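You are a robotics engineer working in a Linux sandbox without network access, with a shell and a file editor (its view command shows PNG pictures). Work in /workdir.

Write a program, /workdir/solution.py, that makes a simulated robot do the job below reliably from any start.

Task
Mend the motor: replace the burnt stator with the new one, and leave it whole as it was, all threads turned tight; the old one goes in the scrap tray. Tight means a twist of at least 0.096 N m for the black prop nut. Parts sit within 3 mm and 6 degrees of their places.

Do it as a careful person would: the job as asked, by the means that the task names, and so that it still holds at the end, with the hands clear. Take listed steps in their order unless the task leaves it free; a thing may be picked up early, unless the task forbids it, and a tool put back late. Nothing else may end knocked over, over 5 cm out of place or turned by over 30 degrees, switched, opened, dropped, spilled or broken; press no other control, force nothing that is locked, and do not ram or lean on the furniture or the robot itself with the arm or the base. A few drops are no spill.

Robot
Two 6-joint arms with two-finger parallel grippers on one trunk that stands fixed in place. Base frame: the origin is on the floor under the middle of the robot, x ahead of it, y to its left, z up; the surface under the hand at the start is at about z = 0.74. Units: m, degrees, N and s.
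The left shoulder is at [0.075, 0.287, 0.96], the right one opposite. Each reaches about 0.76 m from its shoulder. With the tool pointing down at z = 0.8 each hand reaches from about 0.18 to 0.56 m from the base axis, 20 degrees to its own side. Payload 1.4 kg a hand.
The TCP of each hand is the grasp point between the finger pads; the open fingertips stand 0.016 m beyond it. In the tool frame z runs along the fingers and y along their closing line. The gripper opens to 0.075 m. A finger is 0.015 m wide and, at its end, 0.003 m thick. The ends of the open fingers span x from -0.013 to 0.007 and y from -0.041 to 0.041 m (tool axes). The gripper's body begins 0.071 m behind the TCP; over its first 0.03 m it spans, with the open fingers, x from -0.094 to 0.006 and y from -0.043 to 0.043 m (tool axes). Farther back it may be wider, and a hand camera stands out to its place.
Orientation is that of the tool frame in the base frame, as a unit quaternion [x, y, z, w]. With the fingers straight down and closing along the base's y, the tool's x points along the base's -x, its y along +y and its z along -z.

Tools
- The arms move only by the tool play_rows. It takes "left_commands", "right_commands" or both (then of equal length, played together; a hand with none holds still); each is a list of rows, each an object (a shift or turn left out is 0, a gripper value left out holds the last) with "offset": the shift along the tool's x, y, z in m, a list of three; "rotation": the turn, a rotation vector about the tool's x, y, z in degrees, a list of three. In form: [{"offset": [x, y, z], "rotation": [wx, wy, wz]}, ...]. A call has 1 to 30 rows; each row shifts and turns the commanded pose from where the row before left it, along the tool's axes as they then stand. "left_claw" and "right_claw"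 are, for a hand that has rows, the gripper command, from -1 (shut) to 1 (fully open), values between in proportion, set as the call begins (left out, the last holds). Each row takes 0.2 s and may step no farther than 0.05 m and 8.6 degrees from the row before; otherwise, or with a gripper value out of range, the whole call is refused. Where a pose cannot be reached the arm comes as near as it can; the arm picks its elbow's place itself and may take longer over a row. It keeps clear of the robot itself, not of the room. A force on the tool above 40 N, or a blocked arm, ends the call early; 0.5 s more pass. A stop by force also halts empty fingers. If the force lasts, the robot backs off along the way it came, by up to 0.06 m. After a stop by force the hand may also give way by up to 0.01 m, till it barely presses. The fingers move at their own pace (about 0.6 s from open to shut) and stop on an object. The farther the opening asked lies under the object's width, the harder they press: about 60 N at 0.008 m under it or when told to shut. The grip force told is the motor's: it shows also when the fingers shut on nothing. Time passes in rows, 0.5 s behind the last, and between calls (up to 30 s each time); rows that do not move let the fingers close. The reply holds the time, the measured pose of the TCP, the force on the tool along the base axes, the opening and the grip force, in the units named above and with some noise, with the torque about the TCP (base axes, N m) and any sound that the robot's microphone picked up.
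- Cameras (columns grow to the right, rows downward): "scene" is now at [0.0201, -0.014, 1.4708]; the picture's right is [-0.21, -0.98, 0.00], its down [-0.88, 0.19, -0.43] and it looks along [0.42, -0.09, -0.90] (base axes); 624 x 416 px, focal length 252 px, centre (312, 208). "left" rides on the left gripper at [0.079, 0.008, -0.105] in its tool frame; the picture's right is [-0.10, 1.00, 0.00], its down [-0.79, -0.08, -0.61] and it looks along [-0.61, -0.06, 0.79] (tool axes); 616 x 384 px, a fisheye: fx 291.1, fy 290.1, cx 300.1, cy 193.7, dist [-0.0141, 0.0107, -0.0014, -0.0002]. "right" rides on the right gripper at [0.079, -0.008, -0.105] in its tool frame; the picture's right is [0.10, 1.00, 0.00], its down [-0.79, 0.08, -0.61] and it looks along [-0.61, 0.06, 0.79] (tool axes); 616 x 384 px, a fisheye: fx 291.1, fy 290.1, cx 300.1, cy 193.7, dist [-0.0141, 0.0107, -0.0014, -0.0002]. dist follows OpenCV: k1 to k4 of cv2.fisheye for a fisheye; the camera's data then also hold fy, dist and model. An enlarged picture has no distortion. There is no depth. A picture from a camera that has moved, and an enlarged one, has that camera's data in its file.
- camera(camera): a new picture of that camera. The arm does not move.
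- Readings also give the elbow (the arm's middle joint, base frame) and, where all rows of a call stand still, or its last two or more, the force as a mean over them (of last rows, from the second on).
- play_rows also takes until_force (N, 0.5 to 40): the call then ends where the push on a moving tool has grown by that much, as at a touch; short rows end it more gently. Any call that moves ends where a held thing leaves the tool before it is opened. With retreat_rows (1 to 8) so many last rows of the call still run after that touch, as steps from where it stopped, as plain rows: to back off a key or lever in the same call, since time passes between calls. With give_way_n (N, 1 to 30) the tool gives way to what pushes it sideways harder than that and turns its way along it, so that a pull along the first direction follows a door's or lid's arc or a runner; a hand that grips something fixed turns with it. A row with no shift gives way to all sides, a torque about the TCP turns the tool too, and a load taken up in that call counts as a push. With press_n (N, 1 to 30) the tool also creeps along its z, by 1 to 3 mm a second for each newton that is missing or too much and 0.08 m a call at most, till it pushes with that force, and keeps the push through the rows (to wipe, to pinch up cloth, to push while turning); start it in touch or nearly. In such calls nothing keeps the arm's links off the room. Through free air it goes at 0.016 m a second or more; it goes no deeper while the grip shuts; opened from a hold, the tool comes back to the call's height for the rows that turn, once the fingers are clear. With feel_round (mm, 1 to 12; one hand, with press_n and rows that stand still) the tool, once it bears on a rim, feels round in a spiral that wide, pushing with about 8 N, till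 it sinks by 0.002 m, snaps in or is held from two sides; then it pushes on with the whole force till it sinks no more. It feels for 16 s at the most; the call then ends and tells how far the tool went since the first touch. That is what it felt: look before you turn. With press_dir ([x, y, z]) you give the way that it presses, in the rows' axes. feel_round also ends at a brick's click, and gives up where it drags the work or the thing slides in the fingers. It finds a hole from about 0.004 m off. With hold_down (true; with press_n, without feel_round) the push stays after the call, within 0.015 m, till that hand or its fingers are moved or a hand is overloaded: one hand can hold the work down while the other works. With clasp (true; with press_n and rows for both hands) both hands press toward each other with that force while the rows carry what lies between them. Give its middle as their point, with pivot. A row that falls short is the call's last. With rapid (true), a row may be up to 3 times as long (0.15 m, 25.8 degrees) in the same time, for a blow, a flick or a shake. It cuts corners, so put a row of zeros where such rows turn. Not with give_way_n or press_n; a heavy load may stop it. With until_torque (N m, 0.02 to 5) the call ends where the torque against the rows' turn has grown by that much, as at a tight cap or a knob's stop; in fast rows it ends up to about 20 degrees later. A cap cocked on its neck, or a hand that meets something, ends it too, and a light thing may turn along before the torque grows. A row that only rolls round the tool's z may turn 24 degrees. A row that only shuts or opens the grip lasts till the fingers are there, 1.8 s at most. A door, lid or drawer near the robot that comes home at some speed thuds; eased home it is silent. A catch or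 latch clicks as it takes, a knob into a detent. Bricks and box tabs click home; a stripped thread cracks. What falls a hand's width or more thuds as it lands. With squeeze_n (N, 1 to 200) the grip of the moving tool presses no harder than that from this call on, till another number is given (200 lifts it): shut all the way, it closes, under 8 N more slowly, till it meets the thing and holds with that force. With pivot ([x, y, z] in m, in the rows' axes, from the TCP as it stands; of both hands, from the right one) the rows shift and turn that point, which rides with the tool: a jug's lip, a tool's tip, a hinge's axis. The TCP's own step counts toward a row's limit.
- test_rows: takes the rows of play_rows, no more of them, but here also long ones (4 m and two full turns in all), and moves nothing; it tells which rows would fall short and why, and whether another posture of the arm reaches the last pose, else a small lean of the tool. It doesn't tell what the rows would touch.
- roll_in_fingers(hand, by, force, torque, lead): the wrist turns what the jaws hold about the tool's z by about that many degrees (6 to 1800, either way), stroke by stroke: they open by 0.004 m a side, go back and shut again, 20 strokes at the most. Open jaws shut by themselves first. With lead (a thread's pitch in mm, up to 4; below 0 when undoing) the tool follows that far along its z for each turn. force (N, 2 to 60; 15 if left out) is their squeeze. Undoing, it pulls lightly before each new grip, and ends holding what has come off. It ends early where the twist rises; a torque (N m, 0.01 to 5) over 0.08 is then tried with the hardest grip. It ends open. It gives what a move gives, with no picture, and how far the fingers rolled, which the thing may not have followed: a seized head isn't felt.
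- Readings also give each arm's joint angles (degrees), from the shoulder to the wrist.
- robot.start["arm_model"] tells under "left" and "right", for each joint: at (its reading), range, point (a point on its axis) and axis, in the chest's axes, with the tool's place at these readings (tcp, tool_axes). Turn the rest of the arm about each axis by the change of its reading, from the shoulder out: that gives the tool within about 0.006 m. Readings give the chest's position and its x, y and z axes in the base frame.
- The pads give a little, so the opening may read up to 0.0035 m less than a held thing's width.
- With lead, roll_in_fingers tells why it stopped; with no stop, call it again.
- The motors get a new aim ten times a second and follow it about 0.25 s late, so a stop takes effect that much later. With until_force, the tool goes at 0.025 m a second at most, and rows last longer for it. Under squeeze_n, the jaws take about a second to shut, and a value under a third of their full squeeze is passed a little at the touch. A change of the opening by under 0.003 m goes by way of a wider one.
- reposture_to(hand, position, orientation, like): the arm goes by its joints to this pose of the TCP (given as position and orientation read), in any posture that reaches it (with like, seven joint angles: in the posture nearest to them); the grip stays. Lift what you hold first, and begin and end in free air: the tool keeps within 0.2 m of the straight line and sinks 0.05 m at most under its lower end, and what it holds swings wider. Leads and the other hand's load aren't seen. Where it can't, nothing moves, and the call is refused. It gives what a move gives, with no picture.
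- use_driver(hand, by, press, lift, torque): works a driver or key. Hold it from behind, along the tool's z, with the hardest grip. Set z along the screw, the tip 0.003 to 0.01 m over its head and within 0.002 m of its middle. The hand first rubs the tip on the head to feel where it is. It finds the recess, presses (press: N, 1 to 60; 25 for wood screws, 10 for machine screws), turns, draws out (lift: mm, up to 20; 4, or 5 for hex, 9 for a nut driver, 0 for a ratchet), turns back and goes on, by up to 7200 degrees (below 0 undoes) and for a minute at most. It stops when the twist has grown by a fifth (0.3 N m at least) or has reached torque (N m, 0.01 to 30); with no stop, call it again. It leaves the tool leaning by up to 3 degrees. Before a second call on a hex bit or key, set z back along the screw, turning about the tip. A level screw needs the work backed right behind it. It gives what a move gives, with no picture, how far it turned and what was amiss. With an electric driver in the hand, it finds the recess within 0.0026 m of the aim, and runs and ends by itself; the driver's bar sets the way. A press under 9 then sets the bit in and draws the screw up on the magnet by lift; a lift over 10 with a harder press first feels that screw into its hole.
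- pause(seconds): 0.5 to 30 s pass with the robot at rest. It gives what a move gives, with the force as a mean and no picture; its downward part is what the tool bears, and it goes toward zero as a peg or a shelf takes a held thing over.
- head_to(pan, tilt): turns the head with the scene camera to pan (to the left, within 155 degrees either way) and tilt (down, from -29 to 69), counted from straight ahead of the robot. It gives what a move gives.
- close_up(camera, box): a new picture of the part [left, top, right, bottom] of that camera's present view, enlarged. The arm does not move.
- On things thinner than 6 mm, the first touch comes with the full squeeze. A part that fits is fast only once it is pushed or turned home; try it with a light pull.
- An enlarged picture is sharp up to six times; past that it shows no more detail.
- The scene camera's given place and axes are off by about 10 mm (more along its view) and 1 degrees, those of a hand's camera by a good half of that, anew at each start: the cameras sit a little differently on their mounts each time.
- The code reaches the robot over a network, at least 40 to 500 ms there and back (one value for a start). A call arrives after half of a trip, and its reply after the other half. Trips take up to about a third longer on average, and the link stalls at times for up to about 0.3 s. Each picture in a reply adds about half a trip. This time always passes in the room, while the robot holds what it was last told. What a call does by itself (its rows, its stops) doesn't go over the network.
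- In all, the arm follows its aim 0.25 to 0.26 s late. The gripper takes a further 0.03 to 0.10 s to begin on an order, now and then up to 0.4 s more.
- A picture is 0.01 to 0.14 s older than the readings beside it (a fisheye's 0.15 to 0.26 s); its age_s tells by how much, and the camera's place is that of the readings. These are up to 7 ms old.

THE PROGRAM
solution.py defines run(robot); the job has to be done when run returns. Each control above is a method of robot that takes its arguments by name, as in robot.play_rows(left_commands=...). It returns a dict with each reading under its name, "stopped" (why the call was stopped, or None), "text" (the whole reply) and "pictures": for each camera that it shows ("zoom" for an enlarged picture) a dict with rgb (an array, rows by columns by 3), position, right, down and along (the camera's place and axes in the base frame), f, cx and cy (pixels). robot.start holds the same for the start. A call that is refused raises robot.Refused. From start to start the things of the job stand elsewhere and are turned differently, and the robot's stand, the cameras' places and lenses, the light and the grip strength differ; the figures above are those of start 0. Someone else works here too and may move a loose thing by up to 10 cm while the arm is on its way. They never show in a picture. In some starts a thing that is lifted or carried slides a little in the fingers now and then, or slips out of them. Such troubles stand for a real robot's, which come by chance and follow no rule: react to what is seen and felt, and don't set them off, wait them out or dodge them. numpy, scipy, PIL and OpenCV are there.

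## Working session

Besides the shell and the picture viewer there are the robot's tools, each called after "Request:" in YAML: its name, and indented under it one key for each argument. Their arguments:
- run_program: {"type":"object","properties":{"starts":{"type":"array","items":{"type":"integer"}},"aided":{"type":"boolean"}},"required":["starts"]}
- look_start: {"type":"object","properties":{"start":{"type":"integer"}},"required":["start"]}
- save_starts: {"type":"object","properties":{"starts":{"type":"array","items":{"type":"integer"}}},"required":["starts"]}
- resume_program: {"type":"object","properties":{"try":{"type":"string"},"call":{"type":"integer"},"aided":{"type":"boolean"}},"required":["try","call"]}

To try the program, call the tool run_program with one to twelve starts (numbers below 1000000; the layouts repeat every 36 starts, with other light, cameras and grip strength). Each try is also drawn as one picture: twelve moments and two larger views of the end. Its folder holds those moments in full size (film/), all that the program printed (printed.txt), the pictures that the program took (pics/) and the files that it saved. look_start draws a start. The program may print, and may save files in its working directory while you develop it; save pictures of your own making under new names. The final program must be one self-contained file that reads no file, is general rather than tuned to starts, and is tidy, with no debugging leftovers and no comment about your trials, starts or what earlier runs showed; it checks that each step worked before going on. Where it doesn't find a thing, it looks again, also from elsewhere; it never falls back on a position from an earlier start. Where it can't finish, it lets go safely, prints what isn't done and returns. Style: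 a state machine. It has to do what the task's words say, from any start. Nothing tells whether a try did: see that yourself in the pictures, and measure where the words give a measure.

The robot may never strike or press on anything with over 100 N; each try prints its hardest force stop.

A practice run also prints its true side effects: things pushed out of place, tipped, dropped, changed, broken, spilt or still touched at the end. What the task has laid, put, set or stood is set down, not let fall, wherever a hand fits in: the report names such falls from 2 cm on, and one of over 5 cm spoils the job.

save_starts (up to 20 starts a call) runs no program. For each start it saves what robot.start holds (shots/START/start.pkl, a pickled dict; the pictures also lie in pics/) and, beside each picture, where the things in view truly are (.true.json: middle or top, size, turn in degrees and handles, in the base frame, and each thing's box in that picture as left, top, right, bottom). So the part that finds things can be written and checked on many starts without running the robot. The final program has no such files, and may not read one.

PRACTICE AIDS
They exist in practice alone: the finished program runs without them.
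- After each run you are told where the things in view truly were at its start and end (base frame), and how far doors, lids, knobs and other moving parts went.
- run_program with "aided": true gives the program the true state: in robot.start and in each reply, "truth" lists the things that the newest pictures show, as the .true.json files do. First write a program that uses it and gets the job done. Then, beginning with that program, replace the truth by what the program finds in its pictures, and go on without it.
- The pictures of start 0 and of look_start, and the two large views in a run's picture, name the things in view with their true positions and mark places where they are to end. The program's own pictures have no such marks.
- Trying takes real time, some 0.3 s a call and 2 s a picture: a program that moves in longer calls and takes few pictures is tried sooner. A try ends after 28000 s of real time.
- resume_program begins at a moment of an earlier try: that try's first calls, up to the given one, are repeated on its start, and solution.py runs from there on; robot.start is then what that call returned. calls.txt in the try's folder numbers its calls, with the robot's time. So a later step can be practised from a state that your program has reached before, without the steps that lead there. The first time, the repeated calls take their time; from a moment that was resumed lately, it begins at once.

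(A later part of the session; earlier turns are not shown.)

Request:
resume_program:
  try: "032_start42"
  call: 304
  aided: true

```text
start 42: the program ran to its end; ended at 559 s after 54 calls; force stops 0; side effects: mr burnt is still touched; picture: runs/040_start42/film.png
truly, at the start (base frame, m): motor test stand middle [0.475, -0.211, 0.798], turned -173.0 degrees; stator middle [0.519, 0.037, 0.748], turned -133.0 degrees; motor bell middle [0.475, -0.211, 0.805], turned -173.0 degrees; long propeller middle [0.475, -0.211, 0.821], turned -83.0 degrees; black prop nut middle [0.475, -0.211, 0.841], turned -173.0 degrees; red spinner middle [0.475, -0.211, 0.858], turned -173.0 degrees; burnt stator middle [0.475, -0.211, 0.794], turned -173.0 degrees; scrap top [0.608, -0.047, 0.744], turned -170.0 degrees; red motor arm middle [0.41, -0.47, 0.76], turned -45.0 degrees; silver motor arm middle [0.367, -0.514, 0.76], turned -45.0 degrees; silver motor arm middle [0.323, -0.557, 0.76], turned -45.0 degrees; red motor arm middle [0.279, -0.601, 0.76], turned -45.0 degrees; blue flight controller middle [0.509, -0.577, 0.744], turned -135.0 degrees; scrap tray middle [0.608, -0.047, 0.752], turned -170.0 degrees; motor leaflet middle [0.72, -0.312, 0.873], turned -137.0 degrees; green canopy middle [0.46, -0.641, 0.75], turned -135.0 degrees
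truly, at the end (base frame, m): motor test stand middle [0.475, -0.212, 0.798], turned -173.0 degrees; stator middle [0.519, 0.037, 0.748], turned -133.0 degrees; motor bell middle [0.35, -0.233, 0.751], turned -180.0 degrees; long propeller middle [0.426, -0.117, 0.745], turned -69.0 degrees; orange collar middle [0.275, -0.164, 0.744], turned -135.0 degrees; black prop nut middle [0.334, -0.076, 0.746], turned -141.0 degrees; red spinner middle [0.396, -0.062, 0.75], turned -180.0 degrees; burnt stator middle [0.563, -0.057, 0.845], turned -139.0 degrees; scrap top [0.608, -0.047, 0.744], turned -170.0 degrees; scrap tray middle [0.608, -0.047, 0.752], turned -170.0 degrees; motor leaflet middle [0.72, -0.312, 0.873], turned -137.0 degrees
25 sp 25.4 q3 50 lag [ 1  1 -3] err [-14  -2  10] || sp 25.7 q3 50 lag [ 1  1 -3] err [-14  -2  10]
16 sp 16.9 q3 43 lag [2 1 2] err [-16  -2  11] || sp 16.5 q3 43 lag [2 1 2] err [-16  -2  11]
11 sp 12.4 q3 39 lag [1 1 2] err [-17  -3  11] || sp 12.1 q3 39 lag [1 1 1] err [-17  -4  10]
8 sp 9.2 q3 35 lag [1 1 3] err [-19  -4   9] || sp 9.3 q3 35 lag [1 1 3] err [-19  -4  10]
6 sp 7.2 q3 32 lag [0 1 2] err [-22  -6   9] || sp 6.5 q3 32 lag [0 0 2] err [-22  -6   9]
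4 sp 4.6 q3 29 lag [-3 -1 -4] err [-25  -8   6] || sp 4.6 q3 29 lag [-3 -1 -4] err [-25  -8   6]
2 sp 2.4 q3 24 lag [-3 -1 -3] err [-27  -8  14] || sp 2.3 q3 25 lag [-4 -2 -4] err [-34 -12   4]
4 sp 4.5 q3 29 lag [ 0  0 -1] err [-30  -9   5] || sp 4.6 q3 28 lag [1 1 1] err [-28  -9   7]
8 sp 8.7 q3 35 lag [0 0 0] err [-29  -9  -3] || sp 8.4 q3 35 lag [1 0 1] err [-20  -5   9]
16 sp 17.4 q3 44 lag [-2 -1 -1] err [-17  -4   8] || sp 16.7 q3 43 lag [-1 -1  0] err [-16  -3  10]
30 sp 31.3 q3 54 lag [-5 -2 -4] err [-13  -2  10] || sp 31.1 q3 54 lag [-4 -2 -4] err [-13  -3   9]
4 sp 3.8 q3 28 lag [-6 -3 -6] err [ 7  9 51] || sp 4.4 q3 28 lag [-3 -1 -2] err [-10   0  31]
30 sp 30.2 q3 53 lag [3 1 5] err [-47 -19 -24] || sp 30.2 q3 53 lag [0 0 1] err [-21  -7   1]
```

```bash
cd /workdir/dev; ls; wc -l src/*; cat mk.sh final.sh; ls ../runs | tail -30
```

```text
__pycache__
base0.py
c1.py
c2.py
c3.py
c4.py
c5.py
c6.py
cal.py
ch.py
d1.py
d2.py
d3.py
d4.py
devlog.py
e1.py
ed.py
err.pkl
exp0.py
f1.py
f2.py
f3.py
final.sh
final_v1.py
fl.py
h.py
j1.py
j2.py
j3.py
k1.pkl
k2.pkl
k3.pkl
k4.pkl
k5.pkl
k6.pkl
k7.pkl
k8.pkl
k9.pkl
kin.py
kin0.py
l1.py
lay.py
m.py
mk.sh
mont.py
n1.py
p1.py
p2.py
py
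q1.py
q2.py
q3.py
q4.py
q5.py
r1.py
s1.py
s2.py
s3.py
s4.py
sm.sh
src
src_old
src_v1
src_v2
src_v3
t.py
t1.py
t2.py
top.py
tr1.py
tr2.py
tr3.py
u.py
v1.py
v2.py
v3.py
v4.py
x1.py
x2.py
x3.py
x4.py
x5.py
x6.py
x7.py
  118 src/a_geom.py
  172 src/b_model.py
  346 src/c_vision.py
  305 src/d_arm.py
  260 src/e_bench.py
  511 src/f_job.py
 1712 total
cd /workdir/dev; cat src/a_geom.py devlog.py src/b_model.py src/c_vision.py src/d_arm.py src/e_bench.py src/f_job.py > ../solution.py
[ -n "$1" ] && echo "$1" >> ../solution.py
python3 -c "import ast;ast.parse(open('/workdir/solution.py').read())"
cd /workdir/dev; cat src/a_geom.py src/b_model.py src/c_vision.py src/d_arm.py src/e_bench.py src/f_job.py | grep -v '#DEV' > ../solution.py
python3 -c "import ast;ast.parse(open('/workdir/solution.py').read())"
grep -nE '\blog\(|dev_|show\(|dump\(|DEV|Spy|pickle|open\(' ../solution.py
wc ../solution.py
032_start21
032_start23
032_start24
032_start26
032_start27
032_start39
032_start40
032_start42
033_start53
034_start29
034_start30
034_start31
034_start32
034_start34
034_start35
035_start42
036_start42
037_start42
038_start105
038_start26
038_start35
038_start74
038_start78
038_start80
038_start82
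038_start84
038_start90
038_start97
039_start105
040_start42
```

```bash
cd /workdir/dev; cat src/a_geom* src/b_model*
```

```text
import contextlib
import itertools
from collections import namedtuple

import cv2
import numpy as np
from scipy.spatial.transform import Rotation

# ---------------------------------------------------------------- geometry

UP = np.array([0.0, 0.0, 1.0])
DOWN = np.diag([-1.0, 1.0, -1.0])


def rot(axis, degrees):
    c, s = np.cos(np.radians(degrees)), np.sin(np.radians(degrees))
    return np.array({"x": [[1, 0, 0], [0, c, -s], [0, s, c]],
                     "y": [[c, 0, s], [0, 1, 0], [-s, 0, c]],
                     "z": [[c, -s, 0], [s, c, 0], [0, 0, 1]]}[axis])


def turn(vector):
    return Rotation.from_rotvec(vector).as_matrix()


def turn_vector(matrix):
    return Rotation.from_matrix(matrix).as_rotvec()


def pose(position=(0, 0, 0), axes=np.eye(3)):
    out = np.eye(4)
    out[:3, :3], out[:3, 3] = axes, position
    return out


def inverse(frame):
    return np.linalg.inv(frame)


def carried(frame, points):
    return np.asarray(points) @ frame[:3, :3].T + frame[:3, 3]


def nudged(frame, step):
    """The frame shifted by step[:3] and turned by step[3:], in its own axes."""
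    return frame @ pose(step[:3], turn(step[3:]))


def raised(frame, height):
    return pose(frame[:3, 3] + height * UP, frame[:3, :3])


def turned(frame, degrees, axis="z"):
    return frame @ pose(axes=rot(axis, degrees))


def distance(first, second):
    """How far apart two frames are, seen from above."""
    return np.linalg.norm(first[:2, 3] - second[:2, 3])


def angle(first, second):
    return np.degrees(np.linalg.norm(turn_vector(first[:3, :3].T @ second[:3, :3])))


def tilt(frame):
    return np.degrees(np.arccos(np.clip(frame[2, 2], -1, 1)))


def tip_of(frame):
    """0 if a frame stands about upright, 90 if it lies on its side, 180 if it stands on its head."""
    return 90 * round(tilt(frame) / 90)


def unit(vectors):
    return vectors / (np.linalg.norm(vectors, axis=-1, keepdims=True) + 1e-12)


def wrapped(degrees, period=360.0):
    return (degrees + period / 2) % period - period / 2


def heading(frame):
    return np.degrees(np.arctan2(frame[1, 0], frame[0, 0]))


def levelled(frame):
    return pose(frame[:3, 3], rot("z", heading(frame)))


def tool_axes(yaw, lean=0.0):
    """Fingers down, the camera looking toward yaw, the tips swung that way by lean."""
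    return rot("z", yaw) @ rot("y", -lean) @ DOWN


def lean_of(tool):
    return np.degrees(np.arctan2(-tool[2, 0], -tool[2, 2]))


def revolved(*profile, count=48):
    """Points of a convex round body; the profile holds (radius, height) in mm."""
    angles = np.linspace(0, 2 * np.pi, count, endpoint=False)
    return np.vstack([np.c_[r * np.cos(angles), r * np.sin(angles), np.full(count, z)]
                      for r, z in profile]) / 1000


def box(xs, ys, zs):
    """Corners of a box whose bounds are given in mm."""
    return np.array(list(itertools.product(xs, ys, zs))) / 1000


def lattice(size, is_round, spacing=0.008):
    """Points that fill a box or a cylinder which stands on the origin."""
    ticks = [np.linspace(-side / 2, side / 2, int(side / spacing) + 2) for side in size]
    points = np.array(list(itertools.product(*ticks))) + size[2] / 2 * UP
    if is_round:
        points[:, :2] /= np.maximum(np.linalg.norm(points[:, :2], axis=1, keepdims=True) / (size[0] / 2), 1)
    return points


# ---------------------------------------------------------------- what the robot and the things look like

TABLE = 0.74
# The top of the trunk is a slab that overhangs the table.
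TRUNK = box((-100, 0, 60, 100, 140, 160), range(-420, 421, 20), range(800, 861, 20))
TRUNK_FRONT, TRUNK_SPAN = 0.164, (0.792, 0.867)
OPENING, PLAY = 0.075, 0.016
PAD = pose((0, 0, 0.01))

# The outline of one finger in tool axes, y counted from its pad: up the pad's edge, down the back.
FINGER = np.array([(-38.8, 0, -32), (-16.9, 0, 1.9), (-4.5, 0, 15.5), (5.6, 0, 15.4),
                   (6.7, 2.5, 16), (6.7, 7.5, -12.2), (7, 18.9, -40)]) / 1000
FINGER_ROOT = box((-60, 7), (0, 32), (-71,))
PALM = box((-94, 12), (-75, 75), (-68, -100))
WRIST = box((-94, 60), (-60, 60), (-100, -290))

# The room that the hand takes up: each finger from its tip to its root, the gripper's body, the camera.
FINGER_ROOM = [box((-17, 7), (0, 6), (2, 16)), box((-39, 7), (0, 16), (-32, 2)), box((-60, 7), (0, 32), (-71, -32))]
BODY_ROOM = [box((-94, 8), (-58, 58), (-71, -200)), box((0, 98), (-20, 20), (-95, -132))]
# What is kept off the trunk: the gripper, the camera, and the camera's line of sight to the pads.
HAND = np.vstack([box((-96, 8), (-65, 65), (-55, -75, -100)), box((-92, 6), (-30, 30), range(-220, -100, 30)),
                  *np.linspace(box((-70, 7), (-65, 65), (-55,)), box((-20, 20), (-34, 34), (16,)), 5),
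                  box((36, 68, 102), (-15, 15), (-108, -134)), np.linspace((0.079, 0, -0.105), PAD[:3, 3], 10)])

# A convex piece of a thing. Its outline shows in the named colour; a solid one hides those after it.
Piece = namedtuple("Piece", "colour body solid", defaults=[True])


def both_fingers(points, opening):
    return [(points + (0, opening / 2, 0)) * (1, sign, 1) for sign in (1, -1)]


def rim(radius, height):
    return Piece("any", revolved((radius, height)), False)


def around(count, body):
    return [body @ rot("z", 360 * k / count) for k in range(count)]


def placed(frame, pieces):
    return [piece._replace(body=carried(frame, piece.body)) for piece in pieces]


def unmarked(pieces):
    """The same pieces, there only to hide what lies behind them."""
    return [piece._replace(colour=None) for piece in pieces]


def turned_away(body, eye):
    """Whether a body is a flat face, looking away from the origin, that is seen from behind or nearly edge on."""
    sizes, axes = np.linalg.eigh(np.cov(body.T))
    return sizes[0] < 1e-12 and np.sign(axes[:, 0] @ body[0]) * axes[:, 0] @ unit(eye - body.mean(axis=0)) < 0.2


def rounded(corner, half_length, half_width):
    return np.vstack([corner + spot for spot in box((-half_length, half_length), (-half_width, half_width), (0,))])


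BLADE = np.array([point for r, half, high, low in (
    (11, 6.8, 8.7, 3.3), (25, 9.3, 8.9, 3.3), (40, 11.5, 8.9, 3.3), (55, 12.9, 8.2, 3.5), (85, 11, 7.2, 4.4),
    (100, 8, 6.6, 4.8), (115, 2.4, 6, 5.1)) for point in ((r, half, high), (r, -half, low))]) / 1000
SPINNER = [Piece("any", revolved((9.05, 0.4), (9.05, 9.3), (7.15, 15), (2.25, 20)))]
KNURL, BOSS = Piece("any", revolved((11.7, 3.25), (11.7, 11))), Piece("any", revolved((8.5, 0.3), (8.5, 3.25)))
NUT = [rim(3.15, 12), Piece("any", revolved((11.5, 12))), KNURL, BOSS]
NUT_UNDERSIDE = [rim(3.6, 0), Piece("any", revolved((8.2, 0))), BOSS, Piece("any", revolved((11.5, 3))), KNURL]
COLLAR = [rim(3.2, 9), Piece("any", revolved((9, 0), (9.4, 0.3), (9.4, 8.5), (8.9, 9)))]
PROPELLER = [rim(3.15, 10), Piece("any", revolved((11, 10))), Piece(None, box((-13, 13), (-6, 6), (3, 8))),
             *(Piece("any", blade) for blade in around(2, BLADE)), Piece("any", revolved((11, 0.6), (11, 9.5)))]
SPOKES = [Piece("any", spoke) for spoke in around(6, box((6, 20.5), (-2, 2), (15.2, 17.7)))]
DRUM = Piece("any", revolved((21, 0.3), (21, 13.3)), False)
BANDS = [Piece(None, revolved((21, 8.3), (21, 13.3))), Piece("red", revolved((21, 5), (21, 8))),
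         Piece(None, revolved((21, 0), (21, 4.7)))]
BELL = [rim(3.2, 22), rim(7, 22), Piece(None, revolved((7.3, 14), (7.3, 22))), *SPOKES, rim(18.1, 13.9), DRUM, *BANDS]
BELL_UNDERSIDE = [rim(18.1, 0), rim(20.6, 0), DRUM, *BANDS[::-1], *SPOKES]
TOOTH = box((17.4,), (-3.8, 3.8), (0.6, 12.4))
SLOT = np.vstack([box((10.3,), (-0.25, 0.25), (14.6,)), box((15.6,), (-0.9, 0.9), (14.6,))]) @ rot("z", 15)
COILS = np.vstack(around(12, box((15.8,), (-3.1, 3.1), (12.4, 14.6))))
CROWN = np.vstack(around(12, np.vstack([box((15.6,), (-3, 3), (14.6,)), TOOTH[1::2]])))
COPPER = revolved((13, 14.6))
CORE = [rim(7.3, 14.5), Piece("any", revolved((9.9, 14.5)))]
TEETH = [Piece("any", tooth, False) for tooth in around(12, TOOTH)]
BURNT_STATOR = [*CORE, Piece("any", CROWN), *TEETH]
NEW_STATOR = [*CORE, *(Piece("any", slot, False) for slot in around(6, SLOT)), Piece("orange", COILS),
              Piece(None, CROWN), *TEETH]
TRAY = [Piece("yellow", rounded(revolved((5, 0), (8, 21), (7.5, 24), count=16), 40, 40))]
BASE = [Piece(None, revolved((20, 39), (20, 46))), Piece(None, revolved((15, 16), (15, 40))),
        Piece("blue", rounded(revolved((2, 14), (1.85, 14.8), (1.4, 15.4), (0.8, 15.85), (0, 16), count=8), 63, 48))]
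POST_TOP, SHAFT_TOP = 0.0675, 0.116
TRAY_FLOOR, TRAY_MOUTH = 0.004, box((-43, 43), (-43, 43), (24,))
THREAD_PITCH, THREAD_LENGTH = 0.001, 0.006
STROKE = 120


def bare_shaft(start):
    """What stands of the shaft and of the stator's post above a height."""
    shaft = Piece("any", revolved((3, np.clip(1000 * start, 67.5, 114)), (3, 114), (1.8, 116)))
    post = Piece("any", revolved((7, min(1000 * start, 64.5)), (7, 64.5), (5.7, 67.5)))
    return [piece for piece, top in ((shaft, SHAFT_TOP), (post, POST_TOP)) if start < top]


class Thing:
    """A thing of the job. Lengths are given in mm; its frame lies in the middle of its underside.

    period: the turn after which it looks the same, 0 if it is round. seat: its height on the stand.
    width and foot: how wide it is where the fingers take it, and how far up that begins.
    gates: its heights at which its bore meets the end of the shaft or of the post.
    underside: its pieces as seen from below, if it can stand on its head and looks different then.
    known: whether it still stands at its frame. doubts: how often in a row a hand has looked for it in vain.
    fallen: whether it has slipped from the fingers and no hand has seen it upright since.
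    """

    def __init__(self, name, pieces, colour, size, period=0, seat=0, width=0, foot=0, gates=(116,), underside=None):
        self.name, self.pieces, self.underside, self.colour, self.period = name, pieces, underside, colour, period
        self.size, self.gates = np.array(size) / 1000, np.array(gates) / 1000
        self.seat, self.width, self.foot = seat / 1000, (width or size[1]) / 1000, foot / 1000
        self.is_round = period < 90
        self.points = lattice(self.size, self.is_round)
        self.frame = pose((TABLE + self.seat) * UP)
        self.known, self.doubts, self.fallen = False, 0, False

    @property
    def bodies(self):
        return [piece.body for piece in self.pieces]

    def middle(self, frame):
        return carried(frame, self.size[2] / 2 * UP)

    def looks(self, view, frame):
        """The pieces by which the thing shows in a view."""
        eye, middle = carried(inverse(frame), view.camera[:3, 3]), self.size[2] / 2 * UP
        upper = eye[2] > middle[2] or self.pieces is SPINNER
        pieces = self.pieces if upper else self.underside or placed(self.lie(180), self.pieces)
        return [piece for piece in pieces if not turned_away(piece.body - middle, eye - middle)]

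    def lie(self, tip):
        """The thing's frame when it rests on the origin with its top tipped toward x by so many degrees."""
        axes = rot("y", tip)
        return pose(np.abs(axes[2]) @ self.size / 2 * UP, axes) @ pose(-self.size[2] / 2 * UP)

    def height(self, frame):
        return self.size[0 if tip_of(frame) == 90 else 2]

    def ground(self, frame):
        """The level frame under the thing."""
        forward = heading(turned(frame, -tip_of(frame), "y"))
        return pose(self.middle(frame) - self.height(frame) / 2 * UP, rot("z", forward))

    def rested(self, frame):
        """The nearest frame in which the thing can rest on something level."""
        return self.ground(frame) @ self.lie(tip_of(frame))

    def holds(self, tip, lean):
        """Poses in the thing's frame at which the tool, leaning so far from the thing's axis, can grip it."""
        height = self.foot + 0.0015 - (carried(inverse(PAD), FINGER) @ tool_axes(0, lean)[2]).min()
        step = 180 if tip == 90 else self.period if self.period in (30, 180) else 15
        base = self.lie(180 if tip == 180 else 0)
        return [base @ pose(height * UP, tool_axes(yaw, lean)) @ inverse(PAD) for yaw in range(0, 360, step)]

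    def turns(self, frame, step=7.5):
        """The frame, turned through all the looks that the thing has."""
        return [turned(frame, wrapped(yaw, self.period or 360)) for yaw in np.arange(0, self.period or 1, step)]

    def lies(self, spot):
        """For each way in which the thing may rest on a spot, its frames there."""
        groups = [self.turns(spot) if self.is_round else [spot]]
        if self.fallen and self.is_round:
            groups += [self.turns(turned(spot, yaw) @ self.lie(90), 15) for yaw in range(0, 360, 20)]
            groups += [self.turns(spot @ self.lie(180))] if self.underside else []
        return groups
```

```bash
cd /workdir/dev; cat src/c_vision*
```

```text
# ---------------------------------------------------------------- pictures

# How far a guessed pose may be off, along its x, y and z in m and about them in radians,
# and by how many pixels shade and blur may swell the outline.
FREE = (0.015, 0.015, 0.012, 0.04, 0.04, 0.1, 0.01)
STANDING = (0.004, 0.004, 0.0004, 0.01, 0.01, 0.08, 1.5)
SLID = (0.003, 0.003, 0.003, 0.15, 0.15, 0.15, 0.7)
ON_SHAFT = (0.0004, 0.0004, 0.005, 0.005, 0.005, 0.1, 1.0)
MOUNTED = (0.01, 0.01, 0.01, 0.007, 0.007, 0.007, 0.01)
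# A patch of pixels wider than the strokes of the lettering on the stand.
LETTERS = cv2.getStructuringElement(cv2.MORPH_ELLIPSE, (15, 15))


def ramp(values, low, high):
    return np.clip((values - low) / (high - low), 0, 1)


def sample(image, pixels):
    """Values of an image at pixel positions of any shape."""
    flat = np.asarray(pixels, np.float32).reshape(-1, 2)
    padded = np.resize(flat, (len(flat) // 1024 + 1, 1024, 2))
    values = cv2.remap(image, padded, None, cv2.INTER_LINEAR, borderMode=cv2.BORDER_REPLICATE)
    return values.reshape(-1, *image.shape[2:])[:len(flat)].reshape(*pixels.shape[:-1], *image.shape[2:])


def camera_pose(picture):
    return pose(picture["position"], turn(turn_vector(np.c_[picture["right"], picture["down"], picture["along"]])))


def mat_colour(rgb):
    r, g, b = np.moveaxis(rgb + 4, 2, 0)
    mat = (r * b < 0.79 * g * g) & (r * b > 0.45 * g * g) & (r < g) & (b < 1.1 * g) & (g > 45) & (g < 250)
    return np.median(rgb[mat if mat.mean() > 0.01 else g > 0] + 1, axis=0)


class View:
    """An undistorted picture, with its colours taken relative to the green mat's."""

    def __init__(self, picture, green=None):
        self.rgb = cv2.GaussianBlur(np.asarray(picture["rgb"], np.float32), (0, 0), 0.7)
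        self.size = np.array(self.rgb.shape[1::-1])
        self.f = picture["f"]
        self.centre = np.array([picture["cx"], picture["cy"]]) - 0.5
        self.camera = camera_pose(picture)
        self.green = mat_colour(self.rgb[::4, ::4]) if green is None else green
        self.colours = self.rgb / self.green
        self.maps = {}
        trunk = carried(inverse(self.camera), TRUNK)
        trunk = trunk[unit(trunk)[:, 2] > 0.25]
        self.hidden = self.cover([trunk] if len(trunk) else [], 10)
        self.picture = picture  #DEV

    def map(self, name):
        """An image that is high where the picture has the named colour."""
        if name not in self.maps:
            r, g, b = np.moveaxis(self.colours, 2, 0)
            light = (r + g + b) / 3
            self.maps[name] = {
                "mat": lambda: ramp(np.hypot(r + b - 2 * g, 0.8 * (r - b)) / (light + 0.05), 0.30, 0.12),
                "grey": lambda: (1 - self.map("mat")) / 2,
                "pale": lambda: r > 0.95 * b,
                "black": lambda: 0.75 - light,
                "blue": lambda: cv2.morphologyEx(2 * np.maximum(b - np.maximum(g, 0.9 * r), 0), cv2.MORPH_CLOSE, LETTERS),
                "red": lambda: np.maximum(r - 1.4 * g - 2 * np.maximum(g - b, 0), 0) / (0.5 * r + 0.3),
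                "orange": lambda: np.maximum(np.minimum(r - 1.5 * g, 2.5 * (g - b)), 0),
                "yellow": lambda: ramp((g - 1.3 * b - np.maximum(r - 1.9 * g, 0)) / (g + 0.1), 0.05, 0.3),
                "dark": lambda: -np.minimum(light, 1.2),
                "any": lambda: np.log(self.colours + 0.1) @ (1.2 * np.eye(3) - 0.2),
            }[name]().astype(np.float32)
        return self.maps[name]

    def slopes(self, name, scale):
        """How a colour's map changes to the right and downward, over about scale pixels."""
        if (name, scale) not in self.maps:
            smooth = cv2.GaussianBlur(self.map(name), (0, 0), 0.8 * scale)
            self.maps[name, scale] = [2.5 * scale * np.gradient(smooth, axis=axis) for axis in (1, 0)]
        return self.maps[name, scale]

    def pixels(self, points):
        """Where points given in the camera's axes show."""
        return points[..., :2] / np.maximum(points[..., 2:], 1e-3) * self.f + self.centre

    def rays(self, pixels):
        flat = (np.asarray(pixels, float) - self.centre) / self.f
        return np.concatenate([flat, np.ones_like(flat[..., :1])], axis=-1)

    def shows(self, pixels, margin=2):
        return np.all((pixels >= margin) & (pixels <= self.size - 1 - margin), axis=-1)

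    def cover(self, bodies, grow=0, mask=None):
        """Mask of what convex bodies, given in the camera's axes, cover."""
        mask = np.zeros(self.rgb.shape[:2], np.uint8) if mask is None else mask
        for body in bodies:
            hull = cv2.convexHull(np.clip(self.pixels(body), -9999, 9999).round().astype(np.int32))
            cv2.fillConvexPoly(mask, hull, 1)
            if grow:
                cv2.polylines(mask, [hull], True, 1, 2 * grow)
        return mask

    def hide(self, frame, bodies, grow=4):
        """Leave out of account what lies behind bodies given in a frame."""
        self.cover([carried(inverse(self.camera) @ frame, body) for body in bodies], grow, self.hidden)

    def peep(self, frame, opening):
        """Leave out of account all that doesn't show through an opening given in a frame."""
        self.hidden |= 1 - self.cover([carried(inverse(self.camera) @ frame, opening)])


def outline(view, frame, body, spacing=4.0):
    """Points of a convex body that lie on its outline, with their pixels and outward normals."""
    seen = carried(frame, body)
    pixels = view.pixels(seen)
    first = cv2.convexHull(pixels.astype(np.float32), returnPoints=False)[:, 0]
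    second = np.roll(first, -1)
    sides = pixels[second] - pixels[first]
    ends = np.r_[0, np.cumsum(np.linalg.norm(sides, axis=1))]
    marks = np.linspace(0, ends[-1], int(np.clip(ends[-1] / spacing, 24, 240)), endpoint=False)
    side = np.searchsorted(ends, marks, side="right") - 1
    share = (marks - ends[side]) / np.diff(ends)[side]
    a, b = first[side], second[side]
    share = share * seen[a, 2] / (share * seen[a, 2] + (1 - share) * seen[b, 2])
    points = body[a] + share[:, None] * (body[b] - body[a])
    return points, view.pixels(carried(frame, points)), unit(sides[side, ::-1] * [1, -1])


def contours(view, frame, pieces):
    """What shows of each piece's outline: its colour, points, pixels and normals."""
    hidden = view.hidden.copy()
    for colour, body, solid in pieces:
        if colour:
            points, pixels, normals = outline(view, frame, body)
            keep = sample(hidden, pixels) == 0
            yield colour, points[keep], pixels[keep], normals[keep]
        if solid:
            view.cover([carried(frame, body)], 2, hidden)


def nearest_edges(view, colour, pixels, normals, reach):
    """How far out along each normal the named colour ends, and how clearly it does."""
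    steps = np.arange(-reach - 1, reach + 1.01, 0.5)
    line = pixels[:, None] + steps[None, :, None] * normals[:, None]
    across = (normals[:, ::-1] * [1, -1])[:, None]
    values = sum(sample(view.map(colour), line + k * across) for k in (-1, 0, 1)) / 3
    fall = values[:, :-4] - values[:, 4:]
    if fall.ndim == 3:
        fall = np.linalg.norm(fall, axis=2)
    steps = steps[2:-2]
    peaks = (fall[:, 1:-1] >= fall[:, :-2]) & (fall[:, 1:-1] > fall[:, 2:])
    merit = peaks * np.sqrt(np.maximum(fall[:, 1:-1], 0)) * np.exp(-0.5 * (steps[1:-1] / reach) ** 2)
    best, rows = merit.argmax(axis=1) + 1, np.arange(len(pixels))
    before, at, after = fall[rows, best - 1], fall[rows, best], fall[rows, best + 1]
    shift = np.clip(0.25 * (after - before) / np.maximum(2 * at - before - after, 1e-6), -0.25, 0.25)
    return steps[best] + shift, at * (merit.max(axis=1) > 0)


def fit(view, frame, drawing, slack, reaches, shift=(0, 0)):
    """Move a frame, given in the camera's axes, till its contours lie on the picture's edges.

    drawing(frame) yields the contours; slack is how far the frame may be off, and shift is a first
    move in pixels. Returns the frame and the share of the contours' points that met an edge.
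    """
    spread = np.diag(np.square(slack))
    ray = view.rays(view.pixels(frame[:3, 3]) + shift)
    across = np.c_[np.eye(2), -ray[:2]]
    rows = np.c_[across @ frame[:3, :3], np.zeros((2, 4))]
    total = -spread @ rows.T @ np.linalg.solve(rows @ spread @ rows.T, across @ frame[:3, 3])
    frame, prior = nudged(frame, total[:6]), np.linalg.inv(spread)
    for reach in reaches:
        found = []
        for colour, points, pixels, normals in drawing(frame):
            keep = view.shows(pixels)
            if keep.any():
                points, pixels, normals = points[keep], pixels[keep], normals[keep]
                gaps, strength = nearest_edges(view, colour, pixels, normals, reach)
                found.append((points, pixels + gaps[:, None] * normals, normals, ramp(strength, 0.03, 0.13)))
        if not found:
            return frame, 0.0
        points, edges, normals, trust = (np.concatenate(column) for column in zip(*found))
        for scale in np.maximum(np.array([1.0, 0.5, 0.3, 0.2]) * reach, 0.6):
            seen = carried(frame, points)
            gaps = ((edges - view.pixels(seen)) * normals).sum(axis=1) - total[6]
            slope = np.c_[normals, -(normals * seen[:, :2]).sum(axis=1) / seen[:, 2]]
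            slope = slope * view.f / seen[:, 2:] @ frame[:3, :3]
            rows = np.c_[slope, np.cross(points, slope), np.ones(len(points))]
            weighted = rows.T * (trust / (1 + (gaps / scale) ** 2) ** 2) / 4
            step = np.linalg.solve(weighted @ rows + prior, weighted @ gaps - prior @ total)
            frame, total = nudged(frame, step[:6]), total + step
    met = (np.abs(gaps) < np.maximum(0.0004 * view.f / seen[:, 2], 1.5)) & (trust > 0.3)
    view.last = (view.pixels(carried(frame, points)), edges, met)  #DEV
    return frame, met.sum() / max(len(met), 24)


def best_shifts(view, drawn, reach, count=3):
    """The shifts in pixels, within reach, that best lay drawn contours on edges, each with its merit."""
    step = max(1, round(reach / 18))
    grid = np.arange(-reach, reach + 1, step, dtype=np.float32)
    shifts = np.stack(np.meshgrid(grid, grid), axis=-1).reshape(-1, 1, 2)
    merit = np.zeros(len(shifts), np.float32)
    for colour, _, pixels, normals in drawn:
        if len(pixels):
            spots, normals = shifts + pixels[::2].astype(np.float32), normals[::2].astype(np.float32)
            dx, dy = (np.atleast_3d(sample(image, spots)) for image in view.slopes(colour, step))
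            fall = -dx * normals[:, :1] - dy * normals[:, 1:]
            fall = np.linalg.norm(fall, axis=2) if fall.shape[2] > 1 else fall[..., 0]
            askew = np.linalg.norm(dx * normals[:, 1:] - dy * normals[:, :1], axis=2)
            merit += (np.tanh(np.maximum(fall - 1.5 * askew, 0) / 0.1) * view.shows(spots)).sum(axis=1)
    peaks = np.flatnonzero(merit == cv2.dilate(merit.reshape(len(grid), -1), np.ones((5, 5))).ravel())
    return [(merit[k], shifts[k, 0]) for k in peaks[np.argsort(-merit[peaks])[:count]]]


def locate(view, pieces, guesses, reach, slack):
    """The pose, within reach of one of the guesses, at which pieces best fit a view, and how well."""
    def drawing(frame):
        return contours(view, frame, pieces)

    starts = []
    for guess in guesses:
        frame = inverse(view.camera) @ guess
        pixels = max(reach * view.f / max(frame[2, 3], 0.05), 2)
        starts += [(merit, shift, frame) for merit, shift in best_shifts(view, drawing(frame), pixels)]
    starts.sort(key=lambda start: -start[0])
    # The tray's outline is the only edge of its colour, so it can be sought from afar.
    reaches = (1.5 * pixels, pixels, pixels / 2, pixels / 4) * (pieces[0].colour == "yellow") + (10, 5, 3, 2)
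    frame, share = max((fit(view, frame, drawing, slack, reaches, shift) for _, shift, frame in starts[:3]),
                       key=lambda result: result[1])
    fit(view, frame, drawing, [1e-6] * 6 + [slack[6]], (2,))  #DEV
    return view.camera @ frame, share


def locate_stand(view, above, guess, reach):
    """The stand's pose and how well it fits: found by its plate, then refined with the pieces above it."""
    best = (guess, 0)
    for height, yaw in itertools.product((0, 0.012, -0.012), (0, 4, -4)):
        plate, _ = locate(view, unmarked(above) + BASE, [raised(turned(guess, yaw), height)], reach, FREE)
        for near in (0.001, 0.01):
            best = max(best, locate(view, above + BASE, [plate], near, FREE), key=lambda result: result[1])
            if best[1] > 0.86:
                return best
    return best


def coloured(view, thing, frame, colour, level=0.15):
    """The share of a thing's picture that has a colour."""
    inside = view.cover([carried(inverse(view.camera) @ frame, body) for body in thing.bodies]) > view.hidden
    return (view.map(colour)[inside] > level).sum() / max(inside.sum(), 1)


CELL = 0.0025
FIELD = np.stack(np.meshgrid(np.arange(0.1, 0.85, CELL), np.arange(-0.55, 0.55, CELL), [TABLE], indexing="ij"), -1)[:, :, 0]


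def cell_of(points):
    """The column and the row of the table's cell under each point."""
    return ((points[..., :2] - FIELD[0, 0, :2]) / CELL)[..., ::-1]


def from_above(view, image, height=0.0):
    """An image of a view laid out over the table's cells; 0 where the view doesn't show them."""
    pixels = view.pixels(carried(inverse(view.camera), FIELD + height * UP))
    return sample(np.float32(image) * (view.hidden == 0), pixels) * view.shows(pixels)


def footprint(thing, yaw, margin=0.0):
    """A filter over the cells that a thing covers, with a margin round it."""
    half = thing.size[:2] / 2 + margin
    ticks = np.arange(-int(np.hypot(*half) / CELL), int(np.hypot(*half) / CELL) + 1) * CELL
    spots = np.abs(np.stack(np.meshgrid(ticks, ticks, indexing="ij"), -1) @ rot("z", yaw)[:2, :2]) / half
    return np.float32((np.linalg.norm(spots, axis=2) if thing.is_round else spots.max(axis=2)) <= 1)


def disc(radius):
    return cv2.getStructuringElement(cv2.MORPH_ELLIPSE, (2 * round(radius / CELL) + 1,) * 2)


def likely_places(view, thing, count=3):
    """Poses at which a patch of a thing's colour and shape lies on the mat, the likeliest first."""
    height = min(thing.size[2], 0.012)
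    patch = from_above(view, ramp(view.map(thing.colour), 0.05, 0.25), height)
    other = from_above(view, 1 - view.map("mat"), height)
    mat = 0.5 + from_above(view, view.map("mat") - 0.5, height)
    yaws = [0] if thing.is_round else np.arange(0, thing.period, 5)
    scores = []
    for yaw in yaws:
        inside, near, far = (footprint(thing, yaw, margin) for margin in (0, 0.007, 0.02))
        ring = (cv2.filter2D(mat, -1, far) - cv2.filter2D(mat, -1, near)) / (far.sum() - near.sum())
        tinted, filled = (np.abs(cv2.filter2D(image, -1, inside)) / inside.sum() for image in (patch, other))
        scores.append(np.sqrt(tinted * filled) * ramp(ring, 0.15, 0.9))
    score, best = np.max(scores, axis=0), np.argmax(scores, axis=0)
    for _ in range(count):
        cell = np.unravel_index(score.argmax(), score.shape)
        if score[cell] < 0.2:
            return
        log("likely", thing.name, FIELD[cell][:2], yaws[best[cell]], round(float(score[cell]), 2))  #DEV
        yield pose(FIELD[cell], rot("z", yaws[best[cell]]))
        score[np.linalg.norm(FIELD - FIELD[cell], axis=2) < max(thing.size[0] / 2, 0.03)] = 0


def recognise(view, thing, guesses, reach, slack, least=0.62):
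    """The pose of a thing near one of the guesses and how well it fits, or (None, 0) if it isn't there."""
    frame, share = locate(view, thing.looks(view, guesses[0]), guesses, reach, slack)
    log("recognise", thing.name, "q%.2f c%.2f" % (share, coloured(view, thing, frame, thing.colour)), (frame[:3, 3] * 1000).round(1), "d", ((frame - guesses[0])[:3, 3] * 1000).round(1), "yaw %.1f tilt %.1f" % (heading(frame), tilt(frame))); show(view, thing.name); dev_case(view, thing.name, guesses, reach, slack, frame)  #DEV
    return (frame, share) if share > least and coloured(view, thing, frame, thing.colour) > 0.08 else (None, 0)


def recognise_lie(view, thing, spot, reach, least=0.62):
    """The pose of a thing that rests near a spot, whichever way up, or None if it isn't there."""
    best, most = None, -np.inf
    for guesses in thing.lies(spot):
        frame, share = recognise(view, thing, guesses, reach, FREE, least)
        if frame is not None:
            drawn = contours(view, inverse(view.camera) @ frame, thing.looks(view, guesses[0]))
            explained = (share - 0.6) * sum(len(points) for _, points, _, _ in drawn)
            if explained > most:
                best, most = frame, explained
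    return best


def recognise_felt(view, thing):
    """The pose of a thing near its frame, whose height is kept unless the picture speaks against it; or None."""
    guesses = thing.turns(thing.frame) if thing.is_round else [thing.frame]
    frame, share = recognise(view, thing, guesses, 0.006, STANDING)
    if share < 0.75:
        freed, freed_share = recognise(view, thing, guesses, 0.006, FREE)
        if freed_share > share + 0.12:
            return freed
    return frame


def mistaken(view, thing, frame):
    """Whether the stator at a frame is the other one: the new one has bright copper windings."""
    face = frame if carried(inverse(frame), view.camera[:3, 3])[2] > 0 else frame @ thing.lie(180)
    red, _, blue = np.median(sample(view.colours, view.pixels(carried(inverse(view.camera) @ face, COPPER))), axis=0)
    return thing.pieces is (BURNT_STATOR if red - blue > 0.35 else NEW_STATOR)


def find(view, thing, spots, reach, least):
    """The frame of a thing that rests near the first of the spots at which it shows, or None."""
    for spot in spots:
        frame = recognise_lie(view, thing, spot, reach, least)
        if frame is not None and not mistaken(view, thing, frame):
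            foot = thing.ground(frame)[:3, 3]
            ray = foot - view.camera[:3, 3]
            return pose(ray * (spot[2, 3] - foot[2]) / ray[2]) @ thing.rested(frame)
    return None
```

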